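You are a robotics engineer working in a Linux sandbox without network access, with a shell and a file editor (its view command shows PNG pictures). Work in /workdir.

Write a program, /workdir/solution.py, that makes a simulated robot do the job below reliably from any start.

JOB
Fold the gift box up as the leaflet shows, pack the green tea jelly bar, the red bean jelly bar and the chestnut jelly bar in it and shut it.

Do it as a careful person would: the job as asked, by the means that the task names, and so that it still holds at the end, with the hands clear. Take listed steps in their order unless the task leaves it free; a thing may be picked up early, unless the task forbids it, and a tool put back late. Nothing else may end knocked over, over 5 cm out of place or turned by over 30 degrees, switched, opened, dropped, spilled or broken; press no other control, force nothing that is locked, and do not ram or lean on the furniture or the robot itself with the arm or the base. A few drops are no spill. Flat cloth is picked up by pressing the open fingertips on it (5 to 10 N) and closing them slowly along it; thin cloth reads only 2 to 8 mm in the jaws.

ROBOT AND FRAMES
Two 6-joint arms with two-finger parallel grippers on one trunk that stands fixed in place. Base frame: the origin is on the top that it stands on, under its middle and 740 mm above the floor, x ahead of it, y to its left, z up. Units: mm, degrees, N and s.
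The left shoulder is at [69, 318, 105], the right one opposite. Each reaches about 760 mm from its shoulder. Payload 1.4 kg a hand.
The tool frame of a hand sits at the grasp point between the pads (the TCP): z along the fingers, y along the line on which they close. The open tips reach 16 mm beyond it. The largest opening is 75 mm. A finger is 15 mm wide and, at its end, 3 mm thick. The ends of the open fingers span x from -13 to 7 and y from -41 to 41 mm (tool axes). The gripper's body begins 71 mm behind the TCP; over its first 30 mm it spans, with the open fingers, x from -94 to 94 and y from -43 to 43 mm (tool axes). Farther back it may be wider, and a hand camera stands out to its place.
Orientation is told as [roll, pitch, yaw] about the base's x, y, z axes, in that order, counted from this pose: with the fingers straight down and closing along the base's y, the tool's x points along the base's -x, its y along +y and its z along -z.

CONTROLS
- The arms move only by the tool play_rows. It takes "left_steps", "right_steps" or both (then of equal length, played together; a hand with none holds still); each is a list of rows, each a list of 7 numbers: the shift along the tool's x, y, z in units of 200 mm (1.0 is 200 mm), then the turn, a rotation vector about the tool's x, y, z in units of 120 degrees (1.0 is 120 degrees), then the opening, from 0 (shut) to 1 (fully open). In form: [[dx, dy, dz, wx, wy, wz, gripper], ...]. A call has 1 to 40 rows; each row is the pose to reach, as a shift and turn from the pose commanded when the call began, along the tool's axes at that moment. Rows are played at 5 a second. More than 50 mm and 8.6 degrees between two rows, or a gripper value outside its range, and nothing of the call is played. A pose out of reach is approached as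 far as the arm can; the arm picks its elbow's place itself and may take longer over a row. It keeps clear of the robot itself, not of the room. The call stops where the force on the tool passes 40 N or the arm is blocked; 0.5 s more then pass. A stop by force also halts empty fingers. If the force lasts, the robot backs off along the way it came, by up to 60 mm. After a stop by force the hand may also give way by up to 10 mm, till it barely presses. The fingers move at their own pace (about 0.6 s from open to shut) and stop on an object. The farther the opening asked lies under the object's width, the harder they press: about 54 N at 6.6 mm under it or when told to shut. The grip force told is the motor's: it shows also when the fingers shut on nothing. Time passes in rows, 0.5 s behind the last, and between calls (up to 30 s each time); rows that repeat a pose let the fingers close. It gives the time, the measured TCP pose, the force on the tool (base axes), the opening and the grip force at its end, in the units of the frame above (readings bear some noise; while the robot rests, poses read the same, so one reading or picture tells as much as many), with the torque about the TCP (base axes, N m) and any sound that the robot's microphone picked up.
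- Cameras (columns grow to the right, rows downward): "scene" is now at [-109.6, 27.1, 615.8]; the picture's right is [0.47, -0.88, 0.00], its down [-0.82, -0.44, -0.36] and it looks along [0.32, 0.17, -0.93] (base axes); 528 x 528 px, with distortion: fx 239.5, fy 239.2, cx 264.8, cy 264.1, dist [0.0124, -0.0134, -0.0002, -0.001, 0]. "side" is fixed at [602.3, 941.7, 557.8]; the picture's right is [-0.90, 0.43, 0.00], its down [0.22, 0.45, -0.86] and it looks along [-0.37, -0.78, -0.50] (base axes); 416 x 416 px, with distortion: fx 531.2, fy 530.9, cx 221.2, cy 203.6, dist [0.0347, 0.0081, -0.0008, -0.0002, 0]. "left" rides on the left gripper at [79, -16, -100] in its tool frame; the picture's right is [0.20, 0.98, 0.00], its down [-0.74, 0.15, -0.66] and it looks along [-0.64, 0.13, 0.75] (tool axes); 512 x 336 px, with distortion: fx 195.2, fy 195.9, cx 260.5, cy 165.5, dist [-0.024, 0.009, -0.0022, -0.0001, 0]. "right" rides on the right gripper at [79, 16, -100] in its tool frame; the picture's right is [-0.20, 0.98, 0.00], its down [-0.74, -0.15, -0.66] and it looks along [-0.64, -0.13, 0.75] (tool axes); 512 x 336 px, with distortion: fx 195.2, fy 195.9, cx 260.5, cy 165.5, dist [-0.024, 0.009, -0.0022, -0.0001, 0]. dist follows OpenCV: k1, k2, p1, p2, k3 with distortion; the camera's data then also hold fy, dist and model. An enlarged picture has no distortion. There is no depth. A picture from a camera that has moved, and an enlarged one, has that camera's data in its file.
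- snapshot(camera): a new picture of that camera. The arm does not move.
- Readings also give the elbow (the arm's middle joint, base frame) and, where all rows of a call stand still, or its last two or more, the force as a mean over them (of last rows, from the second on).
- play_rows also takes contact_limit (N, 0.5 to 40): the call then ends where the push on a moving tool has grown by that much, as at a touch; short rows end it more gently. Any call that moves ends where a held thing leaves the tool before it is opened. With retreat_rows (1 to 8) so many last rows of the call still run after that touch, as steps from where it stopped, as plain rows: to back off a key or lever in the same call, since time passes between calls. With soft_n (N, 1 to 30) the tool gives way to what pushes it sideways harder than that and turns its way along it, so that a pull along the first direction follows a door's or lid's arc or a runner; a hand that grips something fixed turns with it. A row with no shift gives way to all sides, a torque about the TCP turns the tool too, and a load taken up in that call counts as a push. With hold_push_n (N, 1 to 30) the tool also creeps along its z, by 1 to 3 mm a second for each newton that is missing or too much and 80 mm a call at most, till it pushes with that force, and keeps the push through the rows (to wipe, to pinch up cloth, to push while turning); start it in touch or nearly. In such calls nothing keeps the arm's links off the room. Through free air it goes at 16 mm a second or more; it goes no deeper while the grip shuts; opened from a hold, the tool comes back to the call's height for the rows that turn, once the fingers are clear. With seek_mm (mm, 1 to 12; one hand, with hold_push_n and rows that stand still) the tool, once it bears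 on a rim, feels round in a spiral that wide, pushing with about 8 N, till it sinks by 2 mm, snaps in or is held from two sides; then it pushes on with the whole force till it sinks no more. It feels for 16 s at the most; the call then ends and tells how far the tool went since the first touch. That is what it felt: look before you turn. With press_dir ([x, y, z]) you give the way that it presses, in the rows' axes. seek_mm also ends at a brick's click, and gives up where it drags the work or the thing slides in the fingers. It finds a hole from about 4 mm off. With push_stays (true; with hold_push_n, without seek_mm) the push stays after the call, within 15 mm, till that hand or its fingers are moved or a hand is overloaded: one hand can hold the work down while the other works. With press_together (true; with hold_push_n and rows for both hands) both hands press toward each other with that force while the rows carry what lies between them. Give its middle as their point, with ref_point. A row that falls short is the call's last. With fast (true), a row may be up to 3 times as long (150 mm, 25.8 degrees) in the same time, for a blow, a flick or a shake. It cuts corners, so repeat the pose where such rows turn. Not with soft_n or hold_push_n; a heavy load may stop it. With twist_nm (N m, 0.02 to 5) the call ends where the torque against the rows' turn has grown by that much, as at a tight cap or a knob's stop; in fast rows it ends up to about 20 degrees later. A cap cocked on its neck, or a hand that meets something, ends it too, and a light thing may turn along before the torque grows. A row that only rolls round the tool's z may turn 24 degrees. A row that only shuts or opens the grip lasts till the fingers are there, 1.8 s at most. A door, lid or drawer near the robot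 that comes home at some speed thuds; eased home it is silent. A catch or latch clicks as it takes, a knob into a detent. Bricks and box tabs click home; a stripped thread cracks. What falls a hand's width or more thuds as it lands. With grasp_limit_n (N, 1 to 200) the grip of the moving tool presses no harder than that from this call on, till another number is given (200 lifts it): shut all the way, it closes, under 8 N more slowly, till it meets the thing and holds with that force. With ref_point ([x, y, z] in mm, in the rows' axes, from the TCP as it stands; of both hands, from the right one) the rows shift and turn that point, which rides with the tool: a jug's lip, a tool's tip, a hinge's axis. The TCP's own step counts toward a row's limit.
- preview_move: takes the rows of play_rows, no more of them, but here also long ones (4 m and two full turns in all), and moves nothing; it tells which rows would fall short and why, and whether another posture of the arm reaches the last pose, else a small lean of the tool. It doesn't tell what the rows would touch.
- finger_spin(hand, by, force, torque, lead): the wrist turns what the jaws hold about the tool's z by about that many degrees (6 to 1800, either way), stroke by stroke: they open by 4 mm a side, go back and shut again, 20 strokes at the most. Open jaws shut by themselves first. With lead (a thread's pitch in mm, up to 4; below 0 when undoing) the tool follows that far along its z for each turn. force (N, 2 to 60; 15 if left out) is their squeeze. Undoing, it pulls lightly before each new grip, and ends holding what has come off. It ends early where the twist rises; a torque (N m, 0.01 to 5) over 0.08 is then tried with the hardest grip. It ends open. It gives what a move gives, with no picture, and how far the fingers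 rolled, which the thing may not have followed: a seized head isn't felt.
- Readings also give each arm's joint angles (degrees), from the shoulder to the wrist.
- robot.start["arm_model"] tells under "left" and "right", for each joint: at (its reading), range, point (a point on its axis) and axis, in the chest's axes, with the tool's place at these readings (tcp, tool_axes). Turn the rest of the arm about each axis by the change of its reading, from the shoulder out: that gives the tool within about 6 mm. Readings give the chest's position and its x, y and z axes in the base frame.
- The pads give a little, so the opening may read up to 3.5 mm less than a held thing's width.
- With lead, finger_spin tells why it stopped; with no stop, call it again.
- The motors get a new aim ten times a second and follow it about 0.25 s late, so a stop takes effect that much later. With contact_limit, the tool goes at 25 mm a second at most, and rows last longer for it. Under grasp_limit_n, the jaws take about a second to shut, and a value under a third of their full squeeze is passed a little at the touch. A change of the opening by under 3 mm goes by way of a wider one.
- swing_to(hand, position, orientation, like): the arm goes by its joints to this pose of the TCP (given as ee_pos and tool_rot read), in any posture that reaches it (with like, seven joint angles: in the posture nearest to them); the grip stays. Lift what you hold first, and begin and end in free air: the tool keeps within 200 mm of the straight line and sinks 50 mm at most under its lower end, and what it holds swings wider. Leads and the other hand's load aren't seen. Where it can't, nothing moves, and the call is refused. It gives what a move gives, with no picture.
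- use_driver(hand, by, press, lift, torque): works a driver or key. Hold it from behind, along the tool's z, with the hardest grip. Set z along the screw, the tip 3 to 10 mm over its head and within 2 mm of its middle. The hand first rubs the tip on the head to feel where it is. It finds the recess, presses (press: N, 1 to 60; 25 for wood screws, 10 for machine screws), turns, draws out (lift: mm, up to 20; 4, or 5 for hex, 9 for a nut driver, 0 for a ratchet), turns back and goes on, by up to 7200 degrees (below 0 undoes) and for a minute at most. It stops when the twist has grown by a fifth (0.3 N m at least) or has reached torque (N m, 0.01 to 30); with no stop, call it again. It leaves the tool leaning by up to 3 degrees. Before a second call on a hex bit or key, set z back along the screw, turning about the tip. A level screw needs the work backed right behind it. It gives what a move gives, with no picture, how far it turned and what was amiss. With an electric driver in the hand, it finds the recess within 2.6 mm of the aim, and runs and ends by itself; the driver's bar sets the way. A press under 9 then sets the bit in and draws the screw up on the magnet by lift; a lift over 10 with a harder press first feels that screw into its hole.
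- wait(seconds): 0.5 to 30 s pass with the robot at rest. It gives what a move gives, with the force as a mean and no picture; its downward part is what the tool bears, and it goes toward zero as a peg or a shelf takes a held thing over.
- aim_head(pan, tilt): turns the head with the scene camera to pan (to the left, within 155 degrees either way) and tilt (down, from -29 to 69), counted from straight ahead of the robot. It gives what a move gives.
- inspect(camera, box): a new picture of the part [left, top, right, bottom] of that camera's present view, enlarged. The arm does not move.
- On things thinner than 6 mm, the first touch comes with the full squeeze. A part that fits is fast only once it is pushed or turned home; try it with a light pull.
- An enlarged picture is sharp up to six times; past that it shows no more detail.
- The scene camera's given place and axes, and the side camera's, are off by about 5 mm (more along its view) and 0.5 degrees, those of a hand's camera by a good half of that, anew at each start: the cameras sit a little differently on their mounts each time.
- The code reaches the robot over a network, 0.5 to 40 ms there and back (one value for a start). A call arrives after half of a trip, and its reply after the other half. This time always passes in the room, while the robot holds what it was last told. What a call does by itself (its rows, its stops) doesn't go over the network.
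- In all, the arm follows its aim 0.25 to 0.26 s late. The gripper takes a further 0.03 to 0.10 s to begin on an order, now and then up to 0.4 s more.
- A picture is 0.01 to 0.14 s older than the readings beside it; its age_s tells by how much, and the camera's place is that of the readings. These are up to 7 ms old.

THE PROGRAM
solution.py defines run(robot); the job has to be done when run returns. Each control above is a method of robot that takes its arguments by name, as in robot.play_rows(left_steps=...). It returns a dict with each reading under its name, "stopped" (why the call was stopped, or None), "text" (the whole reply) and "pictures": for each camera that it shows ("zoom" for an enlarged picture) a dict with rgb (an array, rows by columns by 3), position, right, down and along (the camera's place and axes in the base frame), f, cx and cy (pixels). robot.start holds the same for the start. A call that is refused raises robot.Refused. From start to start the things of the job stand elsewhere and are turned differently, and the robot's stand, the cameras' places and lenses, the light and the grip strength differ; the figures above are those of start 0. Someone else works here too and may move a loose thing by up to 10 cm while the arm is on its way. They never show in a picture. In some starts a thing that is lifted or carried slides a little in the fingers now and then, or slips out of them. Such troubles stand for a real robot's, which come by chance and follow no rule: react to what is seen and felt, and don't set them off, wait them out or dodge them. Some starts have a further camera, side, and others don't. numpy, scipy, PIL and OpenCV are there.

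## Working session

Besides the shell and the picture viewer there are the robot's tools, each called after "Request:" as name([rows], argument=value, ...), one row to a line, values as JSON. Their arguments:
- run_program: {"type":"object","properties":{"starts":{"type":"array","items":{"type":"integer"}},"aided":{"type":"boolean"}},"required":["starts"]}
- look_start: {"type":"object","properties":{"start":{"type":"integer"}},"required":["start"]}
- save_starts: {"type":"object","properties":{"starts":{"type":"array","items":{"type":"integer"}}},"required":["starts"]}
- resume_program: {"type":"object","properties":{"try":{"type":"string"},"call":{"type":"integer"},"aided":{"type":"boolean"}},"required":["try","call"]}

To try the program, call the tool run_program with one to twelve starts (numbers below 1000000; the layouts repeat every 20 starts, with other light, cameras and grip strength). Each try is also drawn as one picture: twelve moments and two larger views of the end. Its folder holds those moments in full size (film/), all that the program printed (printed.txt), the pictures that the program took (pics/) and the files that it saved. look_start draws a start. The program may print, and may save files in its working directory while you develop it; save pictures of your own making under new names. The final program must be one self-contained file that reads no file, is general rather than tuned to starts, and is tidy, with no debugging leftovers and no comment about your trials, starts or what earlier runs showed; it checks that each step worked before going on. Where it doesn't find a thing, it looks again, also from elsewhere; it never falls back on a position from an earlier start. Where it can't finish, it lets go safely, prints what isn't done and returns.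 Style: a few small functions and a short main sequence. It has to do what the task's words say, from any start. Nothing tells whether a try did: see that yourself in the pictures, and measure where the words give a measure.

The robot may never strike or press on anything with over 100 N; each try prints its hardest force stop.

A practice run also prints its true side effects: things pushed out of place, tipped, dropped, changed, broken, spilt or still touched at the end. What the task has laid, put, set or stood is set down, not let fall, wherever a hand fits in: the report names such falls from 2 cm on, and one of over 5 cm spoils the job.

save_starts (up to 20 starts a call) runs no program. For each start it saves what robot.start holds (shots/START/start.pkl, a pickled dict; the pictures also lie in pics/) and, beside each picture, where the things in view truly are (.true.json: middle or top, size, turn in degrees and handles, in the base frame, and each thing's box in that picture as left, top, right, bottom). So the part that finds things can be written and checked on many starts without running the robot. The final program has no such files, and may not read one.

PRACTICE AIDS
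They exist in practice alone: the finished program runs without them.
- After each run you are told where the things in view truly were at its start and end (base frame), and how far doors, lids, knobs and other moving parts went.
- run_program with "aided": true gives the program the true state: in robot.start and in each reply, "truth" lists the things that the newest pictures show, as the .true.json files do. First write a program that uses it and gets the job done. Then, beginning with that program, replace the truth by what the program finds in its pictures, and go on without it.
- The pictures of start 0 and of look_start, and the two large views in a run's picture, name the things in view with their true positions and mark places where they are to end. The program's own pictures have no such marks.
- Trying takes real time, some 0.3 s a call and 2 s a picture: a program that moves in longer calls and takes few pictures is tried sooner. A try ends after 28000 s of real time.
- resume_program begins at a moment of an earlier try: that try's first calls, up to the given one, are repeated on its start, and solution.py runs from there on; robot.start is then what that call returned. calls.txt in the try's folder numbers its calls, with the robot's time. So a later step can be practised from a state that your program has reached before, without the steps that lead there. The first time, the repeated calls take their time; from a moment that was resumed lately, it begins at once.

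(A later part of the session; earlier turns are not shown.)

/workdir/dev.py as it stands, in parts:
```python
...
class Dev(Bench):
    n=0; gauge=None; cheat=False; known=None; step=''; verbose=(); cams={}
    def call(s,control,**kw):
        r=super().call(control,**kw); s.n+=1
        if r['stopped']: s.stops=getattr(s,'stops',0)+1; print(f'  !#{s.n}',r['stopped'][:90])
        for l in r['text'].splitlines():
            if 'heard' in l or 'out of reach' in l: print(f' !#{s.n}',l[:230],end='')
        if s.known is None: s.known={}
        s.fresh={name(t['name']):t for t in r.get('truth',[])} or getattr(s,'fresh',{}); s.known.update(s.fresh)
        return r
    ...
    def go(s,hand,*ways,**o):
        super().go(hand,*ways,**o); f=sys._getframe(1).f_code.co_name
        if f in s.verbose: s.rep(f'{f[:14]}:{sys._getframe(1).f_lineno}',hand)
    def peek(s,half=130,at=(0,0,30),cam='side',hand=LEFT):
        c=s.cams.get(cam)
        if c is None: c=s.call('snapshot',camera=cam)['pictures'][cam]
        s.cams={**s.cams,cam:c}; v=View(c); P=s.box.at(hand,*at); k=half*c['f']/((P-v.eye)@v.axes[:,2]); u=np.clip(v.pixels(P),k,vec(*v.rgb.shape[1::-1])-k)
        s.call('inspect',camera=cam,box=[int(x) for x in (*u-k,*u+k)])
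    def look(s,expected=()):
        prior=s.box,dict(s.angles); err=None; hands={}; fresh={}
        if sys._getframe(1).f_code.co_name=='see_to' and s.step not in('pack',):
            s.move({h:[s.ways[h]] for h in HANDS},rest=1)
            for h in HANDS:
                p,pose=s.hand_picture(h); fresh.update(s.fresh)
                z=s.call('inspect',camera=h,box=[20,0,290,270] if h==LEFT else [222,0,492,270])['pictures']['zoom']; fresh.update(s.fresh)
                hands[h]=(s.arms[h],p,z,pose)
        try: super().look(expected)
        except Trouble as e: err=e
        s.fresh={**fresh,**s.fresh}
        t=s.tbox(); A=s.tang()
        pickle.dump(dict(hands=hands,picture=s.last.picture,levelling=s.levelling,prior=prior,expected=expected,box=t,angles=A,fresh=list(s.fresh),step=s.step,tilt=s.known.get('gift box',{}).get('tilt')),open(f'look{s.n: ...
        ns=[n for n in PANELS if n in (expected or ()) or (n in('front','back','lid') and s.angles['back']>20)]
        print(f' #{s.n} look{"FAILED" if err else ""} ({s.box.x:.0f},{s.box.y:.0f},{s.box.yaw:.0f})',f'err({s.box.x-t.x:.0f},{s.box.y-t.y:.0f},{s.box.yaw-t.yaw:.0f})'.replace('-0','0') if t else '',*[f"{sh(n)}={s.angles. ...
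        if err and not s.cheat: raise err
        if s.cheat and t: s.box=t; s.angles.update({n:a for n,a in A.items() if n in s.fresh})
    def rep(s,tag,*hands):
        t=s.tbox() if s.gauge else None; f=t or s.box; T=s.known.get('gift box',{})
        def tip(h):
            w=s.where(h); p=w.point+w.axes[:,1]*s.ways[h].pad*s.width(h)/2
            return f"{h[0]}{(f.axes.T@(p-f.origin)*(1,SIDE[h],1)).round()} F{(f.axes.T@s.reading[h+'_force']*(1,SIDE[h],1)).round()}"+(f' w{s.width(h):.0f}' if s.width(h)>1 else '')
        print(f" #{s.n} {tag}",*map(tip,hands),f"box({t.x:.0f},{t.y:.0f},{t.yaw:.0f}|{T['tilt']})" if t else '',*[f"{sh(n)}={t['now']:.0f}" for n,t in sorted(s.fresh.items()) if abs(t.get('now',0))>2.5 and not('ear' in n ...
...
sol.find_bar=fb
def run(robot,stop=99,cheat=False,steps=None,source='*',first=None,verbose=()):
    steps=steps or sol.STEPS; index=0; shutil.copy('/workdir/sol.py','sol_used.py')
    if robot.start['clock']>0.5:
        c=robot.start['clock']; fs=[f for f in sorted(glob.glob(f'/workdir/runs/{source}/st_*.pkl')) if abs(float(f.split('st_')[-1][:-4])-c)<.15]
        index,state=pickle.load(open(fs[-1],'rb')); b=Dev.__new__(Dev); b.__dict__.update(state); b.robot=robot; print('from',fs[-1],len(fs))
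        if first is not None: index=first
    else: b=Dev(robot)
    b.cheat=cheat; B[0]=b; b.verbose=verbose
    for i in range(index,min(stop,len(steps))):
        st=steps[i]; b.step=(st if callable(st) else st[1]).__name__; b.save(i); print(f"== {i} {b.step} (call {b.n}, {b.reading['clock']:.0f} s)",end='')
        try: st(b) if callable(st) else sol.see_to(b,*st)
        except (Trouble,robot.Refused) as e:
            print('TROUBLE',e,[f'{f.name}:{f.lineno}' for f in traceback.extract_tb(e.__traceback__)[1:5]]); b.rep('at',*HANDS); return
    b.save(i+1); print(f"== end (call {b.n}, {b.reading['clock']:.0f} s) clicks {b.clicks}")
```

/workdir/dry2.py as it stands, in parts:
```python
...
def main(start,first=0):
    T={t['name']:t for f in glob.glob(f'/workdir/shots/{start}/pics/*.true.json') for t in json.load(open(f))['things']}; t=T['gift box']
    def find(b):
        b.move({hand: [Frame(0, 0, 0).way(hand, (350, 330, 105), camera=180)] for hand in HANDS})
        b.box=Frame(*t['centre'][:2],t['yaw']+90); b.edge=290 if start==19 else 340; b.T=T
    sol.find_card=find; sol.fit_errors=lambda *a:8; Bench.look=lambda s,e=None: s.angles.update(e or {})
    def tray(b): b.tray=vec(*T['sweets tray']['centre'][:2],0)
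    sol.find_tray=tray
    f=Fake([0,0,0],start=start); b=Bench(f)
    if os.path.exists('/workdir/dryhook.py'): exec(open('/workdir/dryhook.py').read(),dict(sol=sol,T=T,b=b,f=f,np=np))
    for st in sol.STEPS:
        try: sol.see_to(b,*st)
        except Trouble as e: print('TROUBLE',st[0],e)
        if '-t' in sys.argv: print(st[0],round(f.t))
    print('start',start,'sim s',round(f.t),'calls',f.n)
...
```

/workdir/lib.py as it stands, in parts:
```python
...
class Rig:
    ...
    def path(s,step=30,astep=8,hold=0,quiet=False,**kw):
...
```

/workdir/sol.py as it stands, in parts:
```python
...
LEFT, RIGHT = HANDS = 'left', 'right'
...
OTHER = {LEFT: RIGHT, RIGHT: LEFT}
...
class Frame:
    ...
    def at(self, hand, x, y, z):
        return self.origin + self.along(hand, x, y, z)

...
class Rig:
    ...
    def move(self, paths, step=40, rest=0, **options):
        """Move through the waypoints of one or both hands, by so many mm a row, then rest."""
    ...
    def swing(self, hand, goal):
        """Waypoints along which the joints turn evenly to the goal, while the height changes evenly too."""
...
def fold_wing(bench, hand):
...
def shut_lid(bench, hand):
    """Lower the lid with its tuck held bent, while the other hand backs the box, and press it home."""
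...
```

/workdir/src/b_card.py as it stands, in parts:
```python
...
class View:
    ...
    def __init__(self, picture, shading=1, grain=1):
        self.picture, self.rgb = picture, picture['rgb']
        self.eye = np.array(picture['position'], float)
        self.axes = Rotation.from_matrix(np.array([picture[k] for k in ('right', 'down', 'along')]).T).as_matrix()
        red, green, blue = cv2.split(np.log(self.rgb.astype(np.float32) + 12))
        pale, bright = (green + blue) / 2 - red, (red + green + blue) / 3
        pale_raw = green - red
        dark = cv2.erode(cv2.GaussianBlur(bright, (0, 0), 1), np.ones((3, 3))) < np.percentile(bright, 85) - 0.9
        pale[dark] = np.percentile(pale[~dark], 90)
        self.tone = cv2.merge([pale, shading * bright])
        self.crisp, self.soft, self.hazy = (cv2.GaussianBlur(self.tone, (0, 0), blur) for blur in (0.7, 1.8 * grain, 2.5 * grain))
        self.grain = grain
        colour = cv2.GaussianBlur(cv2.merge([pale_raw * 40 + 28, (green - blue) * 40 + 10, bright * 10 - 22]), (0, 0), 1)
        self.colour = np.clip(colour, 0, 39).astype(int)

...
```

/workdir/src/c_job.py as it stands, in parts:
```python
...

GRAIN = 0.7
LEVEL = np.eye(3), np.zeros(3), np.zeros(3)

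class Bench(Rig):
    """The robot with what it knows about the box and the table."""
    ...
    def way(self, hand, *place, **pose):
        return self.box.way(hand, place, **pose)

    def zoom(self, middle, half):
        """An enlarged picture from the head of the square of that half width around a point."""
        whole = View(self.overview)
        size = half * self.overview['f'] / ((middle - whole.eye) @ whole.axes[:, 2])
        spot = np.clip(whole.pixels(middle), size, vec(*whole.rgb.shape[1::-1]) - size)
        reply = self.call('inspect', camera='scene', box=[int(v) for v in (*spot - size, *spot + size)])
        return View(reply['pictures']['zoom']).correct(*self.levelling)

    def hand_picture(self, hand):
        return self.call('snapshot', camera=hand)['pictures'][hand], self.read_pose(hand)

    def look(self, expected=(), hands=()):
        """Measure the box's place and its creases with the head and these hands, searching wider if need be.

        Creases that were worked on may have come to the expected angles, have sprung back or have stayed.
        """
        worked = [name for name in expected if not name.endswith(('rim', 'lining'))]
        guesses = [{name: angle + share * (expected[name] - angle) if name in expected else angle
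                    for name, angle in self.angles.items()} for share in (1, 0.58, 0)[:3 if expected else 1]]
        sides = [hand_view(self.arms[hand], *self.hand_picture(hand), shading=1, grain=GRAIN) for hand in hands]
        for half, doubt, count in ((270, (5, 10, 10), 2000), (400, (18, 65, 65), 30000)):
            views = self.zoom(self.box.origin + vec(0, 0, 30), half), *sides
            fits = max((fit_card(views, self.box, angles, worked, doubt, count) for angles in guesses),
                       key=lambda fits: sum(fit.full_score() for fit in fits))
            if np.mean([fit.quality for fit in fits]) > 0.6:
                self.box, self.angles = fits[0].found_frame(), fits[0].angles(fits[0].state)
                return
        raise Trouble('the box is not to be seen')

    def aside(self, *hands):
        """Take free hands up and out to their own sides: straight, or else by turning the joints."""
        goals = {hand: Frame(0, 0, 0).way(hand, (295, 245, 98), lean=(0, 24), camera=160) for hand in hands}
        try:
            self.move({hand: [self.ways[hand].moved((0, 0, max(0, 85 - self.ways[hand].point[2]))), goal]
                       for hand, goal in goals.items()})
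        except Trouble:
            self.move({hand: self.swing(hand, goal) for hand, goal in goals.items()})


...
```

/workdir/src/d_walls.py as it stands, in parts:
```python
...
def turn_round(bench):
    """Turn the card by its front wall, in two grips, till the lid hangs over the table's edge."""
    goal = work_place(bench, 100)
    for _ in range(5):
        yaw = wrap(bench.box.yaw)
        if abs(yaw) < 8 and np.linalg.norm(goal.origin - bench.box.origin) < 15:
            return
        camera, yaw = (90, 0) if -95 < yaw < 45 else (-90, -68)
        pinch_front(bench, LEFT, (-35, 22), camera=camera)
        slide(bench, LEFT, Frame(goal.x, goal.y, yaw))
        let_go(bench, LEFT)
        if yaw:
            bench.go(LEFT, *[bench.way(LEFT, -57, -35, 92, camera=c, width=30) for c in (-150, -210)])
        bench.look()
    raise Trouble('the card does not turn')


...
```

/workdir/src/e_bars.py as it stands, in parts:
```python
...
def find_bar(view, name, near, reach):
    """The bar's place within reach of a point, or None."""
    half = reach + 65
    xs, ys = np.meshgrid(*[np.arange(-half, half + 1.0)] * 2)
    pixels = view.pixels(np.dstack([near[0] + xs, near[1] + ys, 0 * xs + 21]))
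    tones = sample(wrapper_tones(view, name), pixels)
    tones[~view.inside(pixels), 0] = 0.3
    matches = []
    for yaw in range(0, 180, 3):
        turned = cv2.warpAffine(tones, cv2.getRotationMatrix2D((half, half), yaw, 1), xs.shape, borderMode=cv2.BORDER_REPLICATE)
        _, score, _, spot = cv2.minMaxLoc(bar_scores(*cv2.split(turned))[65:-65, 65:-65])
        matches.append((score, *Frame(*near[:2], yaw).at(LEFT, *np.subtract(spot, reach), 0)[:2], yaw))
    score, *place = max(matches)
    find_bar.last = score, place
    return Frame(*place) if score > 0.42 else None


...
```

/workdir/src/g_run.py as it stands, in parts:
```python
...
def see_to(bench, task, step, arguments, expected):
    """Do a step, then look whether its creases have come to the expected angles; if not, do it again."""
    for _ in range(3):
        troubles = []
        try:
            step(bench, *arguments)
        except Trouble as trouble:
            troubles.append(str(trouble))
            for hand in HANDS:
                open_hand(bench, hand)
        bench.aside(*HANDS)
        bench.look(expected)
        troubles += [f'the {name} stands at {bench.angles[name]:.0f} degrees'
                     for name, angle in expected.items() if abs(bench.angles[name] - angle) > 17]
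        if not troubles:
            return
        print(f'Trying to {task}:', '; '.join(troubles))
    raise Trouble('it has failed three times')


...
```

```bash
cd /workdir; tail -n 12 runs/074_start48/printed.txt; echo; tail -n 14 runs/074_start50/printed.txt; echo; tail -n 14 runs/074_start43/printed.txt; sed -n 345,368p runs/074_start48/calls.txt | cut -c1-220; ls runs/074_start48 runs/074_start48/film
```

```text
== 11 fold_wing (call 295, 547 s) #313 look (276,-1,-0) err(0,1,0) front=91 back=87 lid=1 Rwing=97/94
== 12 fold_wing (call 313, 574 s) #330 look (278,-2,-1) err(0,1,0) front=90 back=83 lid=6 Lwing=94/94
== 13 fold_tuck (call 330, 606 s) #349 look (267,-39,0) err(0,2,0) front=92 back=83 lid=-13 tuck=70
== 14 shut_lid (call 349, 641 s)  !#362 stopped in row 5 (left hand): the held thing left the tool; the commanded pose is now the 
 #371 lookFAILED (267,-41,0) err(19,-171,-55) front=92/90 back=83/88 lid=-13/-7
Trying to shut the lid: the lid stands at -7 degrees
 #394 lookFAILED (266,-40,0) err(15,-142,-18) front=90/90 back=88/85 lid=-7/-21
Trying to shut the lid: the lid stands at -21 degrees
 #416 lookFAILED (266,-40,0) err(103,54,-62) front=90/89 back=85/85 lid=-21/23
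Trying to shut the lid: the lid stands at 23 degrees
TROUBLE it has failed three times ['see_to:1237']
 #416 at l[360.  44.  98.] F[ 0.  1. -1.] r[-72. 188.  97.] F[ 1.  1. -1.] box(163,-94,62|0) back=85 front=89 lid=23 Rlin=90 Rrim=89 Rside=89 Rwing=93 tuck=62

== 6 fold_side_wall (call 185, 348 s) !#201 heard: click, click #213 look (276,3,2) err(0,0,0) front=89 back=88 lid=2 Rside=90/90 Rrim=90/90 Rlin=90/91
== 7 fold_side_wall (call 213, 399 s)  !#223 stopped in row 2 (left hand): the held thing left the tool; the commanded pose is now the 
 !#227 heard: click, click #239 look (276,3,2) err(-1,0,0) front=90 back=88 lid=1 Lside=90/90 Lrim=90/88 Llin=90/92
== 8 pack (call 239, 442 s) #241 none #243 none #245 none #247 none #250 (216,546)err(-5,2,-3) #252 (217,545)err(-4,2,0) #264 (284,-44)err(1,-1,1) #266 look (276,3,2) err(0,0,0) front=90 back=88 lid=1
== 9 pack (call 266, 502 s) #268 (221,472)err(-4,1,1) #270 (221,472)err(-4,1,1) #282 (281,-2)err(-2,-2,-1) #284 look (276,3,2) err(0,0,0) front=90 back=88 lid=2
== 10 pack (call 284, 534 s) #286 none #288 none #290 none #292 (224,401)err(-5,1,1) #294 (225,400)err(-3,0,1) #304 (274,202)err(-5,-1,0) #315 (284,39)err(-1,-1,-2) #317 look (276,1,2) err(0,0,0) front=90 back=88 lid=2
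== 11 fold_wing (call 317, 594 s) #335 look (274,4,3) err(-1,1,0) front=90 back=85 lid=-0 Rwing=-1/-1
Trying to fold the right wing: the right wing stands at -1 degrees
 #353 look (275,4,3) err(0,0,0) front=89 back=84 lid=-0 Rwing=-1/-1
Trying to fold the right wing: the right wing stands at -1 degrees
 #371 look (276,3,2) err(0,1,0) front=89 back=84 lid=-1 Rwing=-2/-1
Trying to fold the right wing: the right wing stands at -1 degrees
TROUBLE it has failed three times ['see_to:1237']
 #371 at l[ 29. 242.  96.] F[-1.  0.  0.] r[ 10. 248.  96.] F[0. 1. 0.] box(276,3,2|0) Llin=92 Lrim=88 Lside=90 Rlin=90 Rrim=89 Rside=89

== 6 fold_side_wall (call 176, 338 s) !#196 heard: click, click #208 look (256,3,0) err(0,1,-1) front=90 back=88 lid=2 Rside=83/90 Rrim=90/89 Rlin=90/92
== 7 fold_side_wall (call 208, 398 s) !#222 heard: click, click #234 look (263,2,0) err(-1,0,-1) front=89 back=88 lid=2 Lside=90/90 Lrim=90/90 Llin=90/91
== 8 pack (call 234, 441 s) #236 none #238 none #240 none #242 (138,435)err(0,-1,3) #244 (138,434)err(0,-2,0) #256 (272,-42)err(0,-1,-1) #258 look (263,1,0) err(-1,0,-1) front=89 back=88 lid=2
== 9 pack (call 258, 492 s) #260 (123,504)err(1,-1,1) #262 (124,505)err(2,0,1) #274 (267,3)err(-2,-2,-1) #276 look (263,1,0) err(-1,0,-1) front=88 back=88 lid=2
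== 10 pack (call 276, 524 s) #278 none #280 none #282 none #284 (109,576)err(2,0,4) #286 none #298 (268,49)err(-2,0,2) #300 look (263,1,0) err(-1,0,-1) front=89 back=88 lid=2
== 11 fold_wing (call 300, 570 s) #317 look (263,2,1) err(-1,0,-1) front=89 back=87 lid=-0 Rwing=95/94
== 12 fold_wing (call 317, 596 s) #335 look (264,-1,-3) err(-1,0,-1) front=93 back=85 lid=-2 Lwing=-2/-1
Trying to fold the left wing: the left wing stands at -1 degrees
 #353 look (265,-2,-3) err(-1,0,-1) front=93 back=86 lid=-2 Lwing=-2/-1
Trying to fold the left wing: the left wing stands at -1 degrees
 #371 look (265,-2,-2) err(-1,0,0) front=92 back=85 lid=-2 Lwing=-2/-2
Trying to fold the left wing: the left wing stands at -2 degrees
TROUBLE it has failed three times ['see_to:1237']
 #371 at l[ 20. 246.  98.] F[-1. -0.  0.] r[ 37. 242.  98.] F[-0. -0.  0.] box(266,-2,-2|0) Llin=90 Lrim=89 Lside=89 Rlin=91 Rrim=88 Rside=89 Rwing=94
345 641.1 s snapshot
346 641.2 s inspect
347 641.2 s snapshot
348 641.3 s inspect
349 641.3 s inspect
350 652.8 s play_rows
351 654.3 s play_rows
352 655.7 s play_rows
353 658.7 s play_rows
354 661.2 s play_rows
355 663.0 s play_rows
356 664.0 s play_rows
357 669.3 s play_rows
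358 670.9 s play_rows
359 674.6 s play_rows
360 677.4 s play_rows
361 683.9 s wait
362 685.3 s play_rows
363 687.7 s play_rows
364 690.7 s play_rows
365 691.7 s play_rows
366 691.7 s snapshot
367 691.8 s inspect
368 691.8 s snapshot
runs/074_start48:
bar219.pkl
bar221.pkl
bar223.pkl
bar225.pkl
bar227.pkl
bar237.pkl
bar248.pkl
bar252.pkl
bar254.pkl
bar266.pkl
bar270.pkl
bar272.pkl
bar274.pkl
bar276.pkl
bar279.pkl
bar281.pkl
bar293.pkl
cal0.pkl
cal1.pkl
calls.txt
film
film.png
look044.pkl
look051.pkl
look058.pkl
look065.pkl
look081.pkl
look090.pkl
look096.pkl
look103.pkl
look119.pkl
look141.pkl
look162.pkl
look191.pkl
look217.pkl
look250.pkl
look268.pkl
look295.pkl
look313.pkl
look330.pkl
look349.pkl
look371.pkl
look394.pkl
look416.pkl
pics
printed.txt
sol_used.py
solution.py
st_1.4.pkl
st_123.5.pkl
st_162.7.pkl
st_201.4.pkl
st_248.3.pkl
st_298.4.pkl
st_352.6.pkl
st_396.7.pkl
st_462.3.pkl
st_493.9.pkl
st_547.1.pkl
st_574.3.pkl
st_605.7.pkl
st_641.1.pkl
st_65.7.pkl

runs/074_start48/film:
00_0s.png
01_21s.png
02_63s.png
03_88s.png
04_133s.png
05_171s.png
06_275s.png
07_347s.png
08_430s.png
09_536s.png
10_737s.png
11_822s.png
```

```bash
cd /workdir; python3 - <<'E'
import re
def sub(f,a,b,n=1):
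    s=open(f).read(); assert s.count(a)>=1,(f,a); open(f,'w').write(s.replace(a,b) if n==0 else s.replace(a,b,n))
sub('src/g_run.py',"bench.look(expected)","bench.look(expected, HANDS)")
sub('src/c_job.py',"""                       for hand, goal in goals.items()})
        except Trouble:
            self.move({hand: self.swing(hand, goal) for hand, goal in goals.items()})""","""                       for hand, goal in goals.items()}, rest=1)
        except Trouble:
            self.move({hand: self.swing(hand, goal) for hand, goal in goals.items()}, rest=1)""")
sub('src/c_job.py',"GRAIN = 0.7\n","")
sub('src/c_job.py',"grain=GRAIN","grain=0.7")
sub('src/e_bars.py',"    find_bar.last = score, place\n","")
sub('src/b_card.py',"        pale_raw = green - red\n","")
sub('src/b_card.py',"pale_raw * 40","(green - red) * 40")
sub('src/d_walls.py',"""        if yaw:
            bench.go(LEFT, *[bench.way(LEFT, -57, -35, 92, camera=c, width=30) for c in (-150, -210)])
        bench.look()""","""        if yaw:
            bench.go(LEFT, *[bench.way(LEFT, -57, -35, 92, camera=c, width=30) for c in (-150, -210)])
        bench.aside(LEFT)
        bench.look()""")
s=open('dev.py').read()
a=s.index("    def look(s"); b=s.index("        s.fresh={**fresh")
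s=s[:a]+"""    def hand_picture(s,h):
        p,pose=super().hand_picture(h); s.hp={**getattr(s,'hp',{}),h:(s.arms[h],p,None,pose)}; s.hf={**getattr(s,'hf',{}),**s.fresh}; return p,pose
    def look(s,expected=(),hands=()):
        prior=s.box,dict(s.angles); err=None; s.hp={}; s.hf={}
        try: super().look(expected,hands)
        except Trouble as e: err=e
        hands,fresh=s.hp,s.hf; s.hp={}; s.hf={}
"""+s[b:]
s=s.replace("""        if f in s.verbose: s.rep(f'{f[:14]}:{sys._getframe(1).f_lineno}',hand)""","""        if f in s.verbose:
            for c in s.shots:
                if c=='zoom': Bench.zoom(s,s.box.at(LEFT,10,0,50),170)
                elif c=='side': s.peek()
                else: s.call('snapshot',camera=hand if c=='own' else OTHER[hand] if c=='other' else c)
            s.rep(f'{f[:14]}:{sys._getframe(1).f_lineno}',hand)""")
s=s.replace("verbose=(); cams","verbose=(); shots=(); cams").replace("first=None,verbose=()):","first=None,verbose=(),shots=()):").replace("b.verbose=verbose","b.verbose=verbose; b.shots=shots")
open('dev.py','w').write(s)
sub('dry2.py',"Bench.look=lambda s,e=None:","Bench.look=lambda s,e=None,h=():")
E
./mk.sh; time python3 dry2.py 0 8 10 2>&1 | tail -30; ls runs/074_start48/pics | tail -12; ls runs/074_start50/pics | head -5;  ls runs/074_start48/pics | head -5; ls runs/074_start43/pics | head -5
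```

```text
start 0 sim s 493 calls 218
start 8 sim s 501 calls 226
start 10 sim s 508 calls 228
457_left.json
457_left.png
458_zoom.json
458_zoom.png
459_right.json
459_right.png
460_zoom.json
460_zoom.png
461_zoom.json
461_zoom.png
462_zoom.json
462_zoom.png
000_left.json
000_left.png
000_right.json
000_right.png
000_scene.json
000_left.json
000_left.png
000_right.json
000_right.png
000_scene.json
000_left.json
000_left.png
000_right.json
000_right.png
000_scene.json
real	0m12.447s
user	0m12.222s
sys	0m0.261s
```

```bash
cd /workdir; cat viz.py; cat > solution.py <<'E'
import sys; sys.path.insert(0,'/workdir')
import dev
def run(robot):
    if robot.start['clock']>630: dev.run(robot,cheat=True,source='074_start48',verbose=('shut_lid','hold'),shots=('zoom','own','other'),steps=[(lambda b:dev.sol.shut_lid(b,'left'))],first=0)
    else: dev.run(robot,cheat=True,source='074_*',verbose=('fold_wing','hold'),shots=('zoom','own'),steps=[(lambda b:dev.sol.fold_wing(b,'right'))],first=0)
E
ls runs/074_start48/pics | grep -E '^(38|39|40|41)' | grep png | tr '\n' ' '
```

```text
import numpy as np, json, cv2, sys, glob
from PIL import Image
def load(p):
    c=json.load(open(p.replace('.png','.json'))); c['rgb']=np.array(Image.open(p).convert('RGB')); return c
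def project(c,P):
    P=np.asarray(P,float)-np.array(c['position'])
    x=P@np.array(c['right']); y=P@np.array(c['down']); z=P@np.array(c['along'])
    x=x/z;y=y/z
    if 'dist' in c:
        k1,k2,p1,p2,k3=c['dist']; r=x*x+y*y; k=1+k1*r+k2*r*r+k3*r**3
        x,y=x*k+2*p1*x*y+p2*(r+2*x*x),y*k+p1*(r+2*y*y)+2*p2*x*y
    return np.stack([c['f']*x+c['cx'],c.get('fy',c['f'])*y+c['cy']],-1)
def tile(paths,out,cols=3,h=528):
    ims=[np.array(Image.open(p).convert('RGB')) if isinstance(p,str) else p for p in paths]
    ims=[cv2.resize(i,(int(i.shape[1]*h/i.shape[0]),h),interpolation=cv2.INTER_AREA if i.shape[0]>h else cv2.INTER_CUBIC) for i in ims]
    for i,p in zip(ims,paths):
        if isinstance(p,str): cv2.putText(i,p.split('/')[-1][:-4],(4,16),0,0.5,(255,255,0),1)
    rows=[np.hstack(ims[i:i+cols]) for i in range(0,len(ims),cols)]
    W=max(r.shape[1] for r in rows)
    Image.fromarray(np.vstack([np.pad(r,((0,0),(0,W-r.shape[1]),(0,0))) for r in rows])).save(out)
if __name__=='__main__':
    d=sorted(glob.glob('runs/*'))[-1] if sys.argv[1]=='last' else glob.glob('runs/'+sys.argv[1]+'*')[0]
    cols=int(sys.argv[2]); h=int(sys.argv[3])
    ps=[p for p in sorted(glob.glob(d+'/pics/*.png')) if '/000_' not in p]
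    if len(sys.argv)>4: ps=eval('ps['+sys.argv[4]+']')
    print(d,len(ps)); tile(ps,'tmp/a.png',cols,h)
def overlay(c,polys,k=2,col=(255,0,255)):
    im=cv2.resize(c['rgb'],None,fx=k,fy=k,interpolation=cv2.INTER_CUBIC)
    for P in polys:
        Q=np.vstack([np.linspace(P[i],P[(i+1)%len(P)],6) for i in range(len(P))])
        if (((Q-c['position'])@np.array(c['along']))<10).any(): continue
        cv2.polylines(im,[np.int32((project(c,Q)*k+(k-1)/2)*16)],True,col,1,cv2.LINE_AA,4)
    return im
387_left.png 388_zoom.png 389_right.png 390_zoom.png 391_zoom.png 409_left.png 410_zoom.png 411_right.png 412_zoom.png 413_zoom.png 414_zoom.png 
```

Request:
resume_program(try="074_start48", call=349, aided=true)

```text
start 48: the program crashed; ended at 641 s after 0 calls; force stops 0; side effects: none; picture: runs/075_start48/film.png
truly, at the start (base frame, mm): gift box middle [195.0, 65.0, 1.0], turned 78.0 degrees; green tea jelly bar middle [222.0, 370.0, 13.0], turned 13.0 degrees; gift box inside top [191.0, 66.0, 2.0], turned 78.0 degrees; red bean jelly bar middle [210.0, 441.0, 13.0], turned 6.0 degrees; chestnut jelly bar middle [198.0, 512.0, 13.0], turned 12.0 degrees; gift box right front ear middle [299.0, 163.0, 1.0], turned to -0.0 degrees (shut 90.0, open 0.0); gift box right inner wall middle [233.0, 239.0, 1.0], turned to 0.0 degrees (shut 90.0, open 0.0); gift box right wall top middle [227.0, 212.0, 1.0], turned to 0.0 degrees (shut 90.0, open 0.0); gift box right outer wall middle [221.0, 184.0, 1.0], turned to 0.0 degrees (shut 90.0, open 0.0); sweets tray middle [210.0, 441.0, 6.0], turned 10.0 degrees; gift box left front ear middle [249.0, -67.0, 1.0], turned to -0.0 degrees (shut 90.0, open 0.0); gift box right back ear middle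 [142.0, 197.0, 1.0], turned to 0.0 degrees (shut 90.0, open 0.0); gift box front wall middle [275.0, 48.0, 1.0], turned to 0.0 degrees (shut 90.0, open 0.0); gift box left inner wall middle [157.0, -109.0, 1.0], turned to 0.0 degrees (shut 90.0, open 0.0); gift box left wall top middle [163.0, -82.0, 1.0], turned to 0.0 degrees (shut 90.0, open 0.0); gift box left outer wall middle [169.0, -54.0, 1.0], turned to -0.0 degrees (shut 90.0, open 0.0)
truly, at the end (base frame, mm): gift box middle [262.0, -37.0, 1.0], turned -90.0 degrees; green tea jelly bar middle [270.0, -84.0, 11.0], turned -1.0 degrees; gift box inside top [266.0, -37.0, 2.0], turned -90.0 degrees; red bean jelly bar middle [268.0, -45.0, 11.0], turned 0.0 degrees; chestnut jelly bar middle [268.0, -4.0, 11.0], turned -1.0 degrees; gift box right lid wing middle [326.0, -123.0, 113.0], turned to 93.5 degrees (shut 90.0, open 0.0); gift box right wall top middle [262.0, -130.0, 53.0], turned to 89.1 degrees (shut 90.0, open 0.0); gift box right back ear middle [296.0, -130.0, 28.0], turned to 89.4 degrees (shut 90.0, open 0.0); gift box right outer wall middle [262.0, -133.0, 27.0], turned to 89.5 degrees (shut 90.0, open 0.0); gift box right inner wall middle [262.0, -127.0, 28.0], turned to 90.1 degrees (shut 90.0, open 0.0); gift box right front ear middle [230.0, -130.0, 26.0], turned to 89.5 degrees (shut 90.0, open 0.0); gift box left lid wing middle [326.0, 50.0, 113.0], turned to 94.1 degrees (shut 90.0, open 0.0); gift box left wall top middle [262.0, 57.0, 53.0], turned to 89.1 degrees (shut 90.0, open 0.0); gift box left outer wall middle [262.0, 59.0, 27.0], turned to 89.5 degrees (shut 90.0, open 0.0); gift box left back ear middle [296.0, 57.0, 28.0], turned to 89.4 degrees (shut 90.0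, open 0.0); gift box left inner wall middle [262.0, 55.0, 28.0], turned to 90.6 degrees (shut 90.0, open 0.0)
truly, parts that move: gift box right front ear turns from 90 (shut) to 0 (open) degrees: -0 at the start, -13.6 to 151 on the way, 89.5 at the end; gift box right inner wall turns from 90 (shut) to 0 (open) degrees: 0 at the start, 0 to 99.1 on the way, 90.1 at the end; gift box right wall top turns from 90 (shut) to 0 (open) degrees: 0 at the start, 0 to 100.9 on the way, 89.1 at the end; gift box right outer wall turns from 90 (shut) to 0 (open) degrees: 0 at the start, 0 to 90.5 on the way, 89.5 at the end; gift box left front ear turns from 90 (shut) to 0 (open) degrees: -0 at the start, -13.6 to 151.9 on the way, 89.5 at the end; gift box right back ear turns from 90 (shut) to 0 (open) degrees: 0 at the start, -22.5 to 145.8 on the way, 89.4 at the end; gift box front wall turns from 90 (shut) to 0 (open) degrees: 0 at the start, 0 to 144.3 on the way, 89.4 at the end; gift box left inner wall turns from 90 (shut) to 0 (open) degrees: 0 at the start, 0 to 104.2 on the way, 90.6 at the end
Traceback (most recent call last):
  File "solution.py", line 4, in run
    if robot.start['clock']>630: dev.run(robot,cheat=True,source='074_start48',verbose=('shut_lid','hold'),shots=('zoom','own','other'),steps=[(lambda b:dev.sol.shut_lid(b,'left'))],first=0)
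                                 ~~~~~~~^^^^^^^^^^^^^^^^^^^^^^^^^^^^^^^^^^^^^^^^^^^^^^^^^^^^^^^^^^^^^^^^^^^^^^^^^^^^^^^^^^^^^^^^^^^^^^^^^^^^^^^^^^^^^^^^^^^^^^^^^^^^^^^^^^^^^^^^^^^^^^^^^^^^^^
  File "/workdir/dev.py", line 83, in run
    index,state=pickle.load(open(fs[-1],'rb')); b=Dev.__new__(Dev); b.__dict__.update(state); b.robot=robot; print('from',fs[-1],len(fs))
                                 ~~^^^^
IndexError: list index out of range
```

Request:
resume_program(try="074_start50", call=317, aided=true)

```text
start 50: the program ran to its end; ended at 617 s after 23 calls; force stops 0; side effects: none; picture: runs/076_start50/film.png
truly, at the start (base frame, mm): gift box middle [208.0, 73.0, 1.0], turned 68.0 degrees; green tea jelly bar middle [220.0, 541.0, 13.0], turned -174.0 degrees; gift box inside top [205.0, 75.0, 2.0], turned 68.0 degrees; red bean jelly bar middle [224.0, 469.0, 13.0], turned 179.0 degrees; chestnut jelly bar middle [228.0, 397.0, 13.0], turned -175.0 degrees; sweets tray middle [224.0, 469.0, 6.0], turned -177.0 degrees; gift box left front ear middle [239.0, -66.0, 1.0], turned to -0.0 degrees (shut 90.0, open 0.0); gift box left inner wall middle [142.0, -92.0, 1.0], turned to 0.0 degrees (shut 90.0, open 0.0); gift box left wall top middle [152.0, -66.0, 1.0], turned to 0.0 degrees (shut 90.0, open 0.0); gift box left outer wall middle [163.0, -40.0, 1.0], turned to -0.0 degrees (shut 90.0, open 0.0); gift box front wall middle [284.0, 42.0, 1.0], turned to 0.0 degrees (shut 90.0, open 0.0); gift box right inner wall middle [275.0, 238.0, 1.0], turned to 0.0 degrees (shut 90.0, open 0.0); gift box right lid wing middle [95.0, 234.0, 1.0], turned to 0.0 degrees (shut 90.0, open 0.0); gift box right back ear middle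 [178.0, 213.0, 1.0], turned to 0.0 degrees (shut 90.0, open 0.0); gift box right wall top middle [265.0, 212.0, 1.0], turned to 0.0 degrees (shut 90.0, open 0.0); gift box left back ear middle [90.0, -6.0, 1.0], turned to 0.0 degrees (shut 90.0, open 0.0)
truly, at the end (base frame, mm): gift box middle [273.0, 1.0, 1.0], turned -87.0 degrees; green tea jelly bar middle [279.0, -44.0, 11.0], turned -178.0 degrees; gift box inside top [277.0, 1.0, 2.0], turned -87.0 degrees; red bean jelly bar middle [278.0, -2.0, 11.0], turned -178.0 degrees; chestnut jelly bar middle [281.0, 41.0, 11.0], turned -179.0 degrees; gift box left wall top middle [269.0, 95.0, 53.0], turned to 88.3 degrees (shut 90.0, open 0.0); gift box left front ear middle [237.0, 93.0, 26.0], turned to 89.5 degrees (shut 90.0, open 0.0); gift box right lid wing middle [346.0, -102.0, 109.0], turned to -2.4 degrees (shut 90.0, open 0.0); gift box left outer wall middle [269.0, 97.0, 27.0], turned to 89.5 degrees (shut 90.0, open 0.0); gift box left inner wall middle [269.0, 92.0, 28.0], turned to 91.8 degrees (shut 90.0, open 0.0); gift box left back ear middle [303.0, 96.0, 28.0], turned to 89.5 degrees (shut 90.0, open 0.0); gift box right wall top middle [277.0, -93.0, 53.0], turned to 89.5 degrees (shut 90.0, open 0.0); gift box front wall middle [217.0, -2.0, 27.0], turned to 89.3 degrees (shut 90.0, open 0.0); gift box left lid wing middle [336.0, 111.0, 109.0], turned to 0.1 degrees (shut 90.0, open 0.0); gift box right back ear middle [311.0, -91.0, 28.0], turned to 89.4 degrees (shut 90.0, open 0.0); gift box right outer wall middle [278.0, -95.0, 27.0], turned to 89.5 degrees (shut 90.0, open 0.0)
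truly, parts that move: gift box left front ear turns from 90 (shut) to 0 (open) degrees: -0 at the start, -11.9 to 149.4 on the way, 89.5 at the end; gift box left inner wall turns from 90 (shut) to 0 (open) degrees: 0 at the start, 0 to 100.6 on the way, 91.8 at the end; gift box left wall top turns from 90 (shut) to 0 (open) degrees: 0 at the start, -0.8 to 99.1 on the way, 88.3 at the end; gift box left outer wall turns from 90 (shut) to 0 (open) degrees: -0 at the start, -0.7 to 90.5 on the way, 89.5 at the end; gift box front wall turns from 90 (shut) to 0 (open) degrees: 0 at the start, 0 to 143.4 on the way, 89.3 at the end; gift box right inner wall turns from 90 (shut) to 0 (open) degrees: 0 at the start, 0 to 108.2 on the way, 90.4 at the end; gift box right lid wing turns from 90 (shut) to 0 (open) degrees: 0 at the start, -8.1 to 6.7 on the way, -2.4 at the end; gift box right back ear turns from 90 (shut) to 0 (open) degrees: 0 at the start, -24.2 to 146.6 on the way, 89.4 at the end
from /workdir/runs/074_start50/st_594.2.pkl 1
== 0 <lambda> (call 317, 594 s) #323 hold:783 l[-58.  62.  22.] F[ 1. -2. 13.] w1 box(273,-0,1|0) back=88 front=89 Llin=92 Lrim=88 Lside=90
 #326 fold_wing:1199 r[ 62. 131.  94.] F[-2.  5.  2.] box(275,5,3|0) front=89 Llin=92 Lrim=88 Lside=90 Rlin=90 Rrim=90 Rside=90 Rwing=7
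 #329 fold_wing:1200 r[ 14.  98. 104.] F[-2. -0. -1.] w44 box(275,5,3|0) front=89 Llin=92 Lrim=88 Lside=90 Rlin=90 Rrim=90 Rside=90
 #332 fold_wing:1201 r[ 38.  76. 103.] F[-2.  1.  1.] w28 box(275,5,3|0) front=89 Llin=92 Lrim=88 Lside=90 lid=-6 Rlin=90 Rrim=90 Rwing=-8
 #335 fold_wing:1202 r[ 43.  74. 100.] F[-0.  0.  0.] box(275,5,3|0) front=89 Llin=92 Lrim=88 Lside=90 Rlin=90 Rrim=90 Rside=90
 #338 fold_wing:1204 r[ 10. 166. 124.] F[-1. -2. -0.] w44 box(275,5,3|0) back=85 front=89 Llin=92 Lrim=88 Lside=90 Rrim=90 Rside=90
== end (call 340, 617 s) clicks 4
```

```bash
cd /workdir; sed -i "s/-c)<.15\]/-c)<.6]/" dev.py; python3 viz.py 076 4 400 0:8
```

```text
runs/076_start50 8
```

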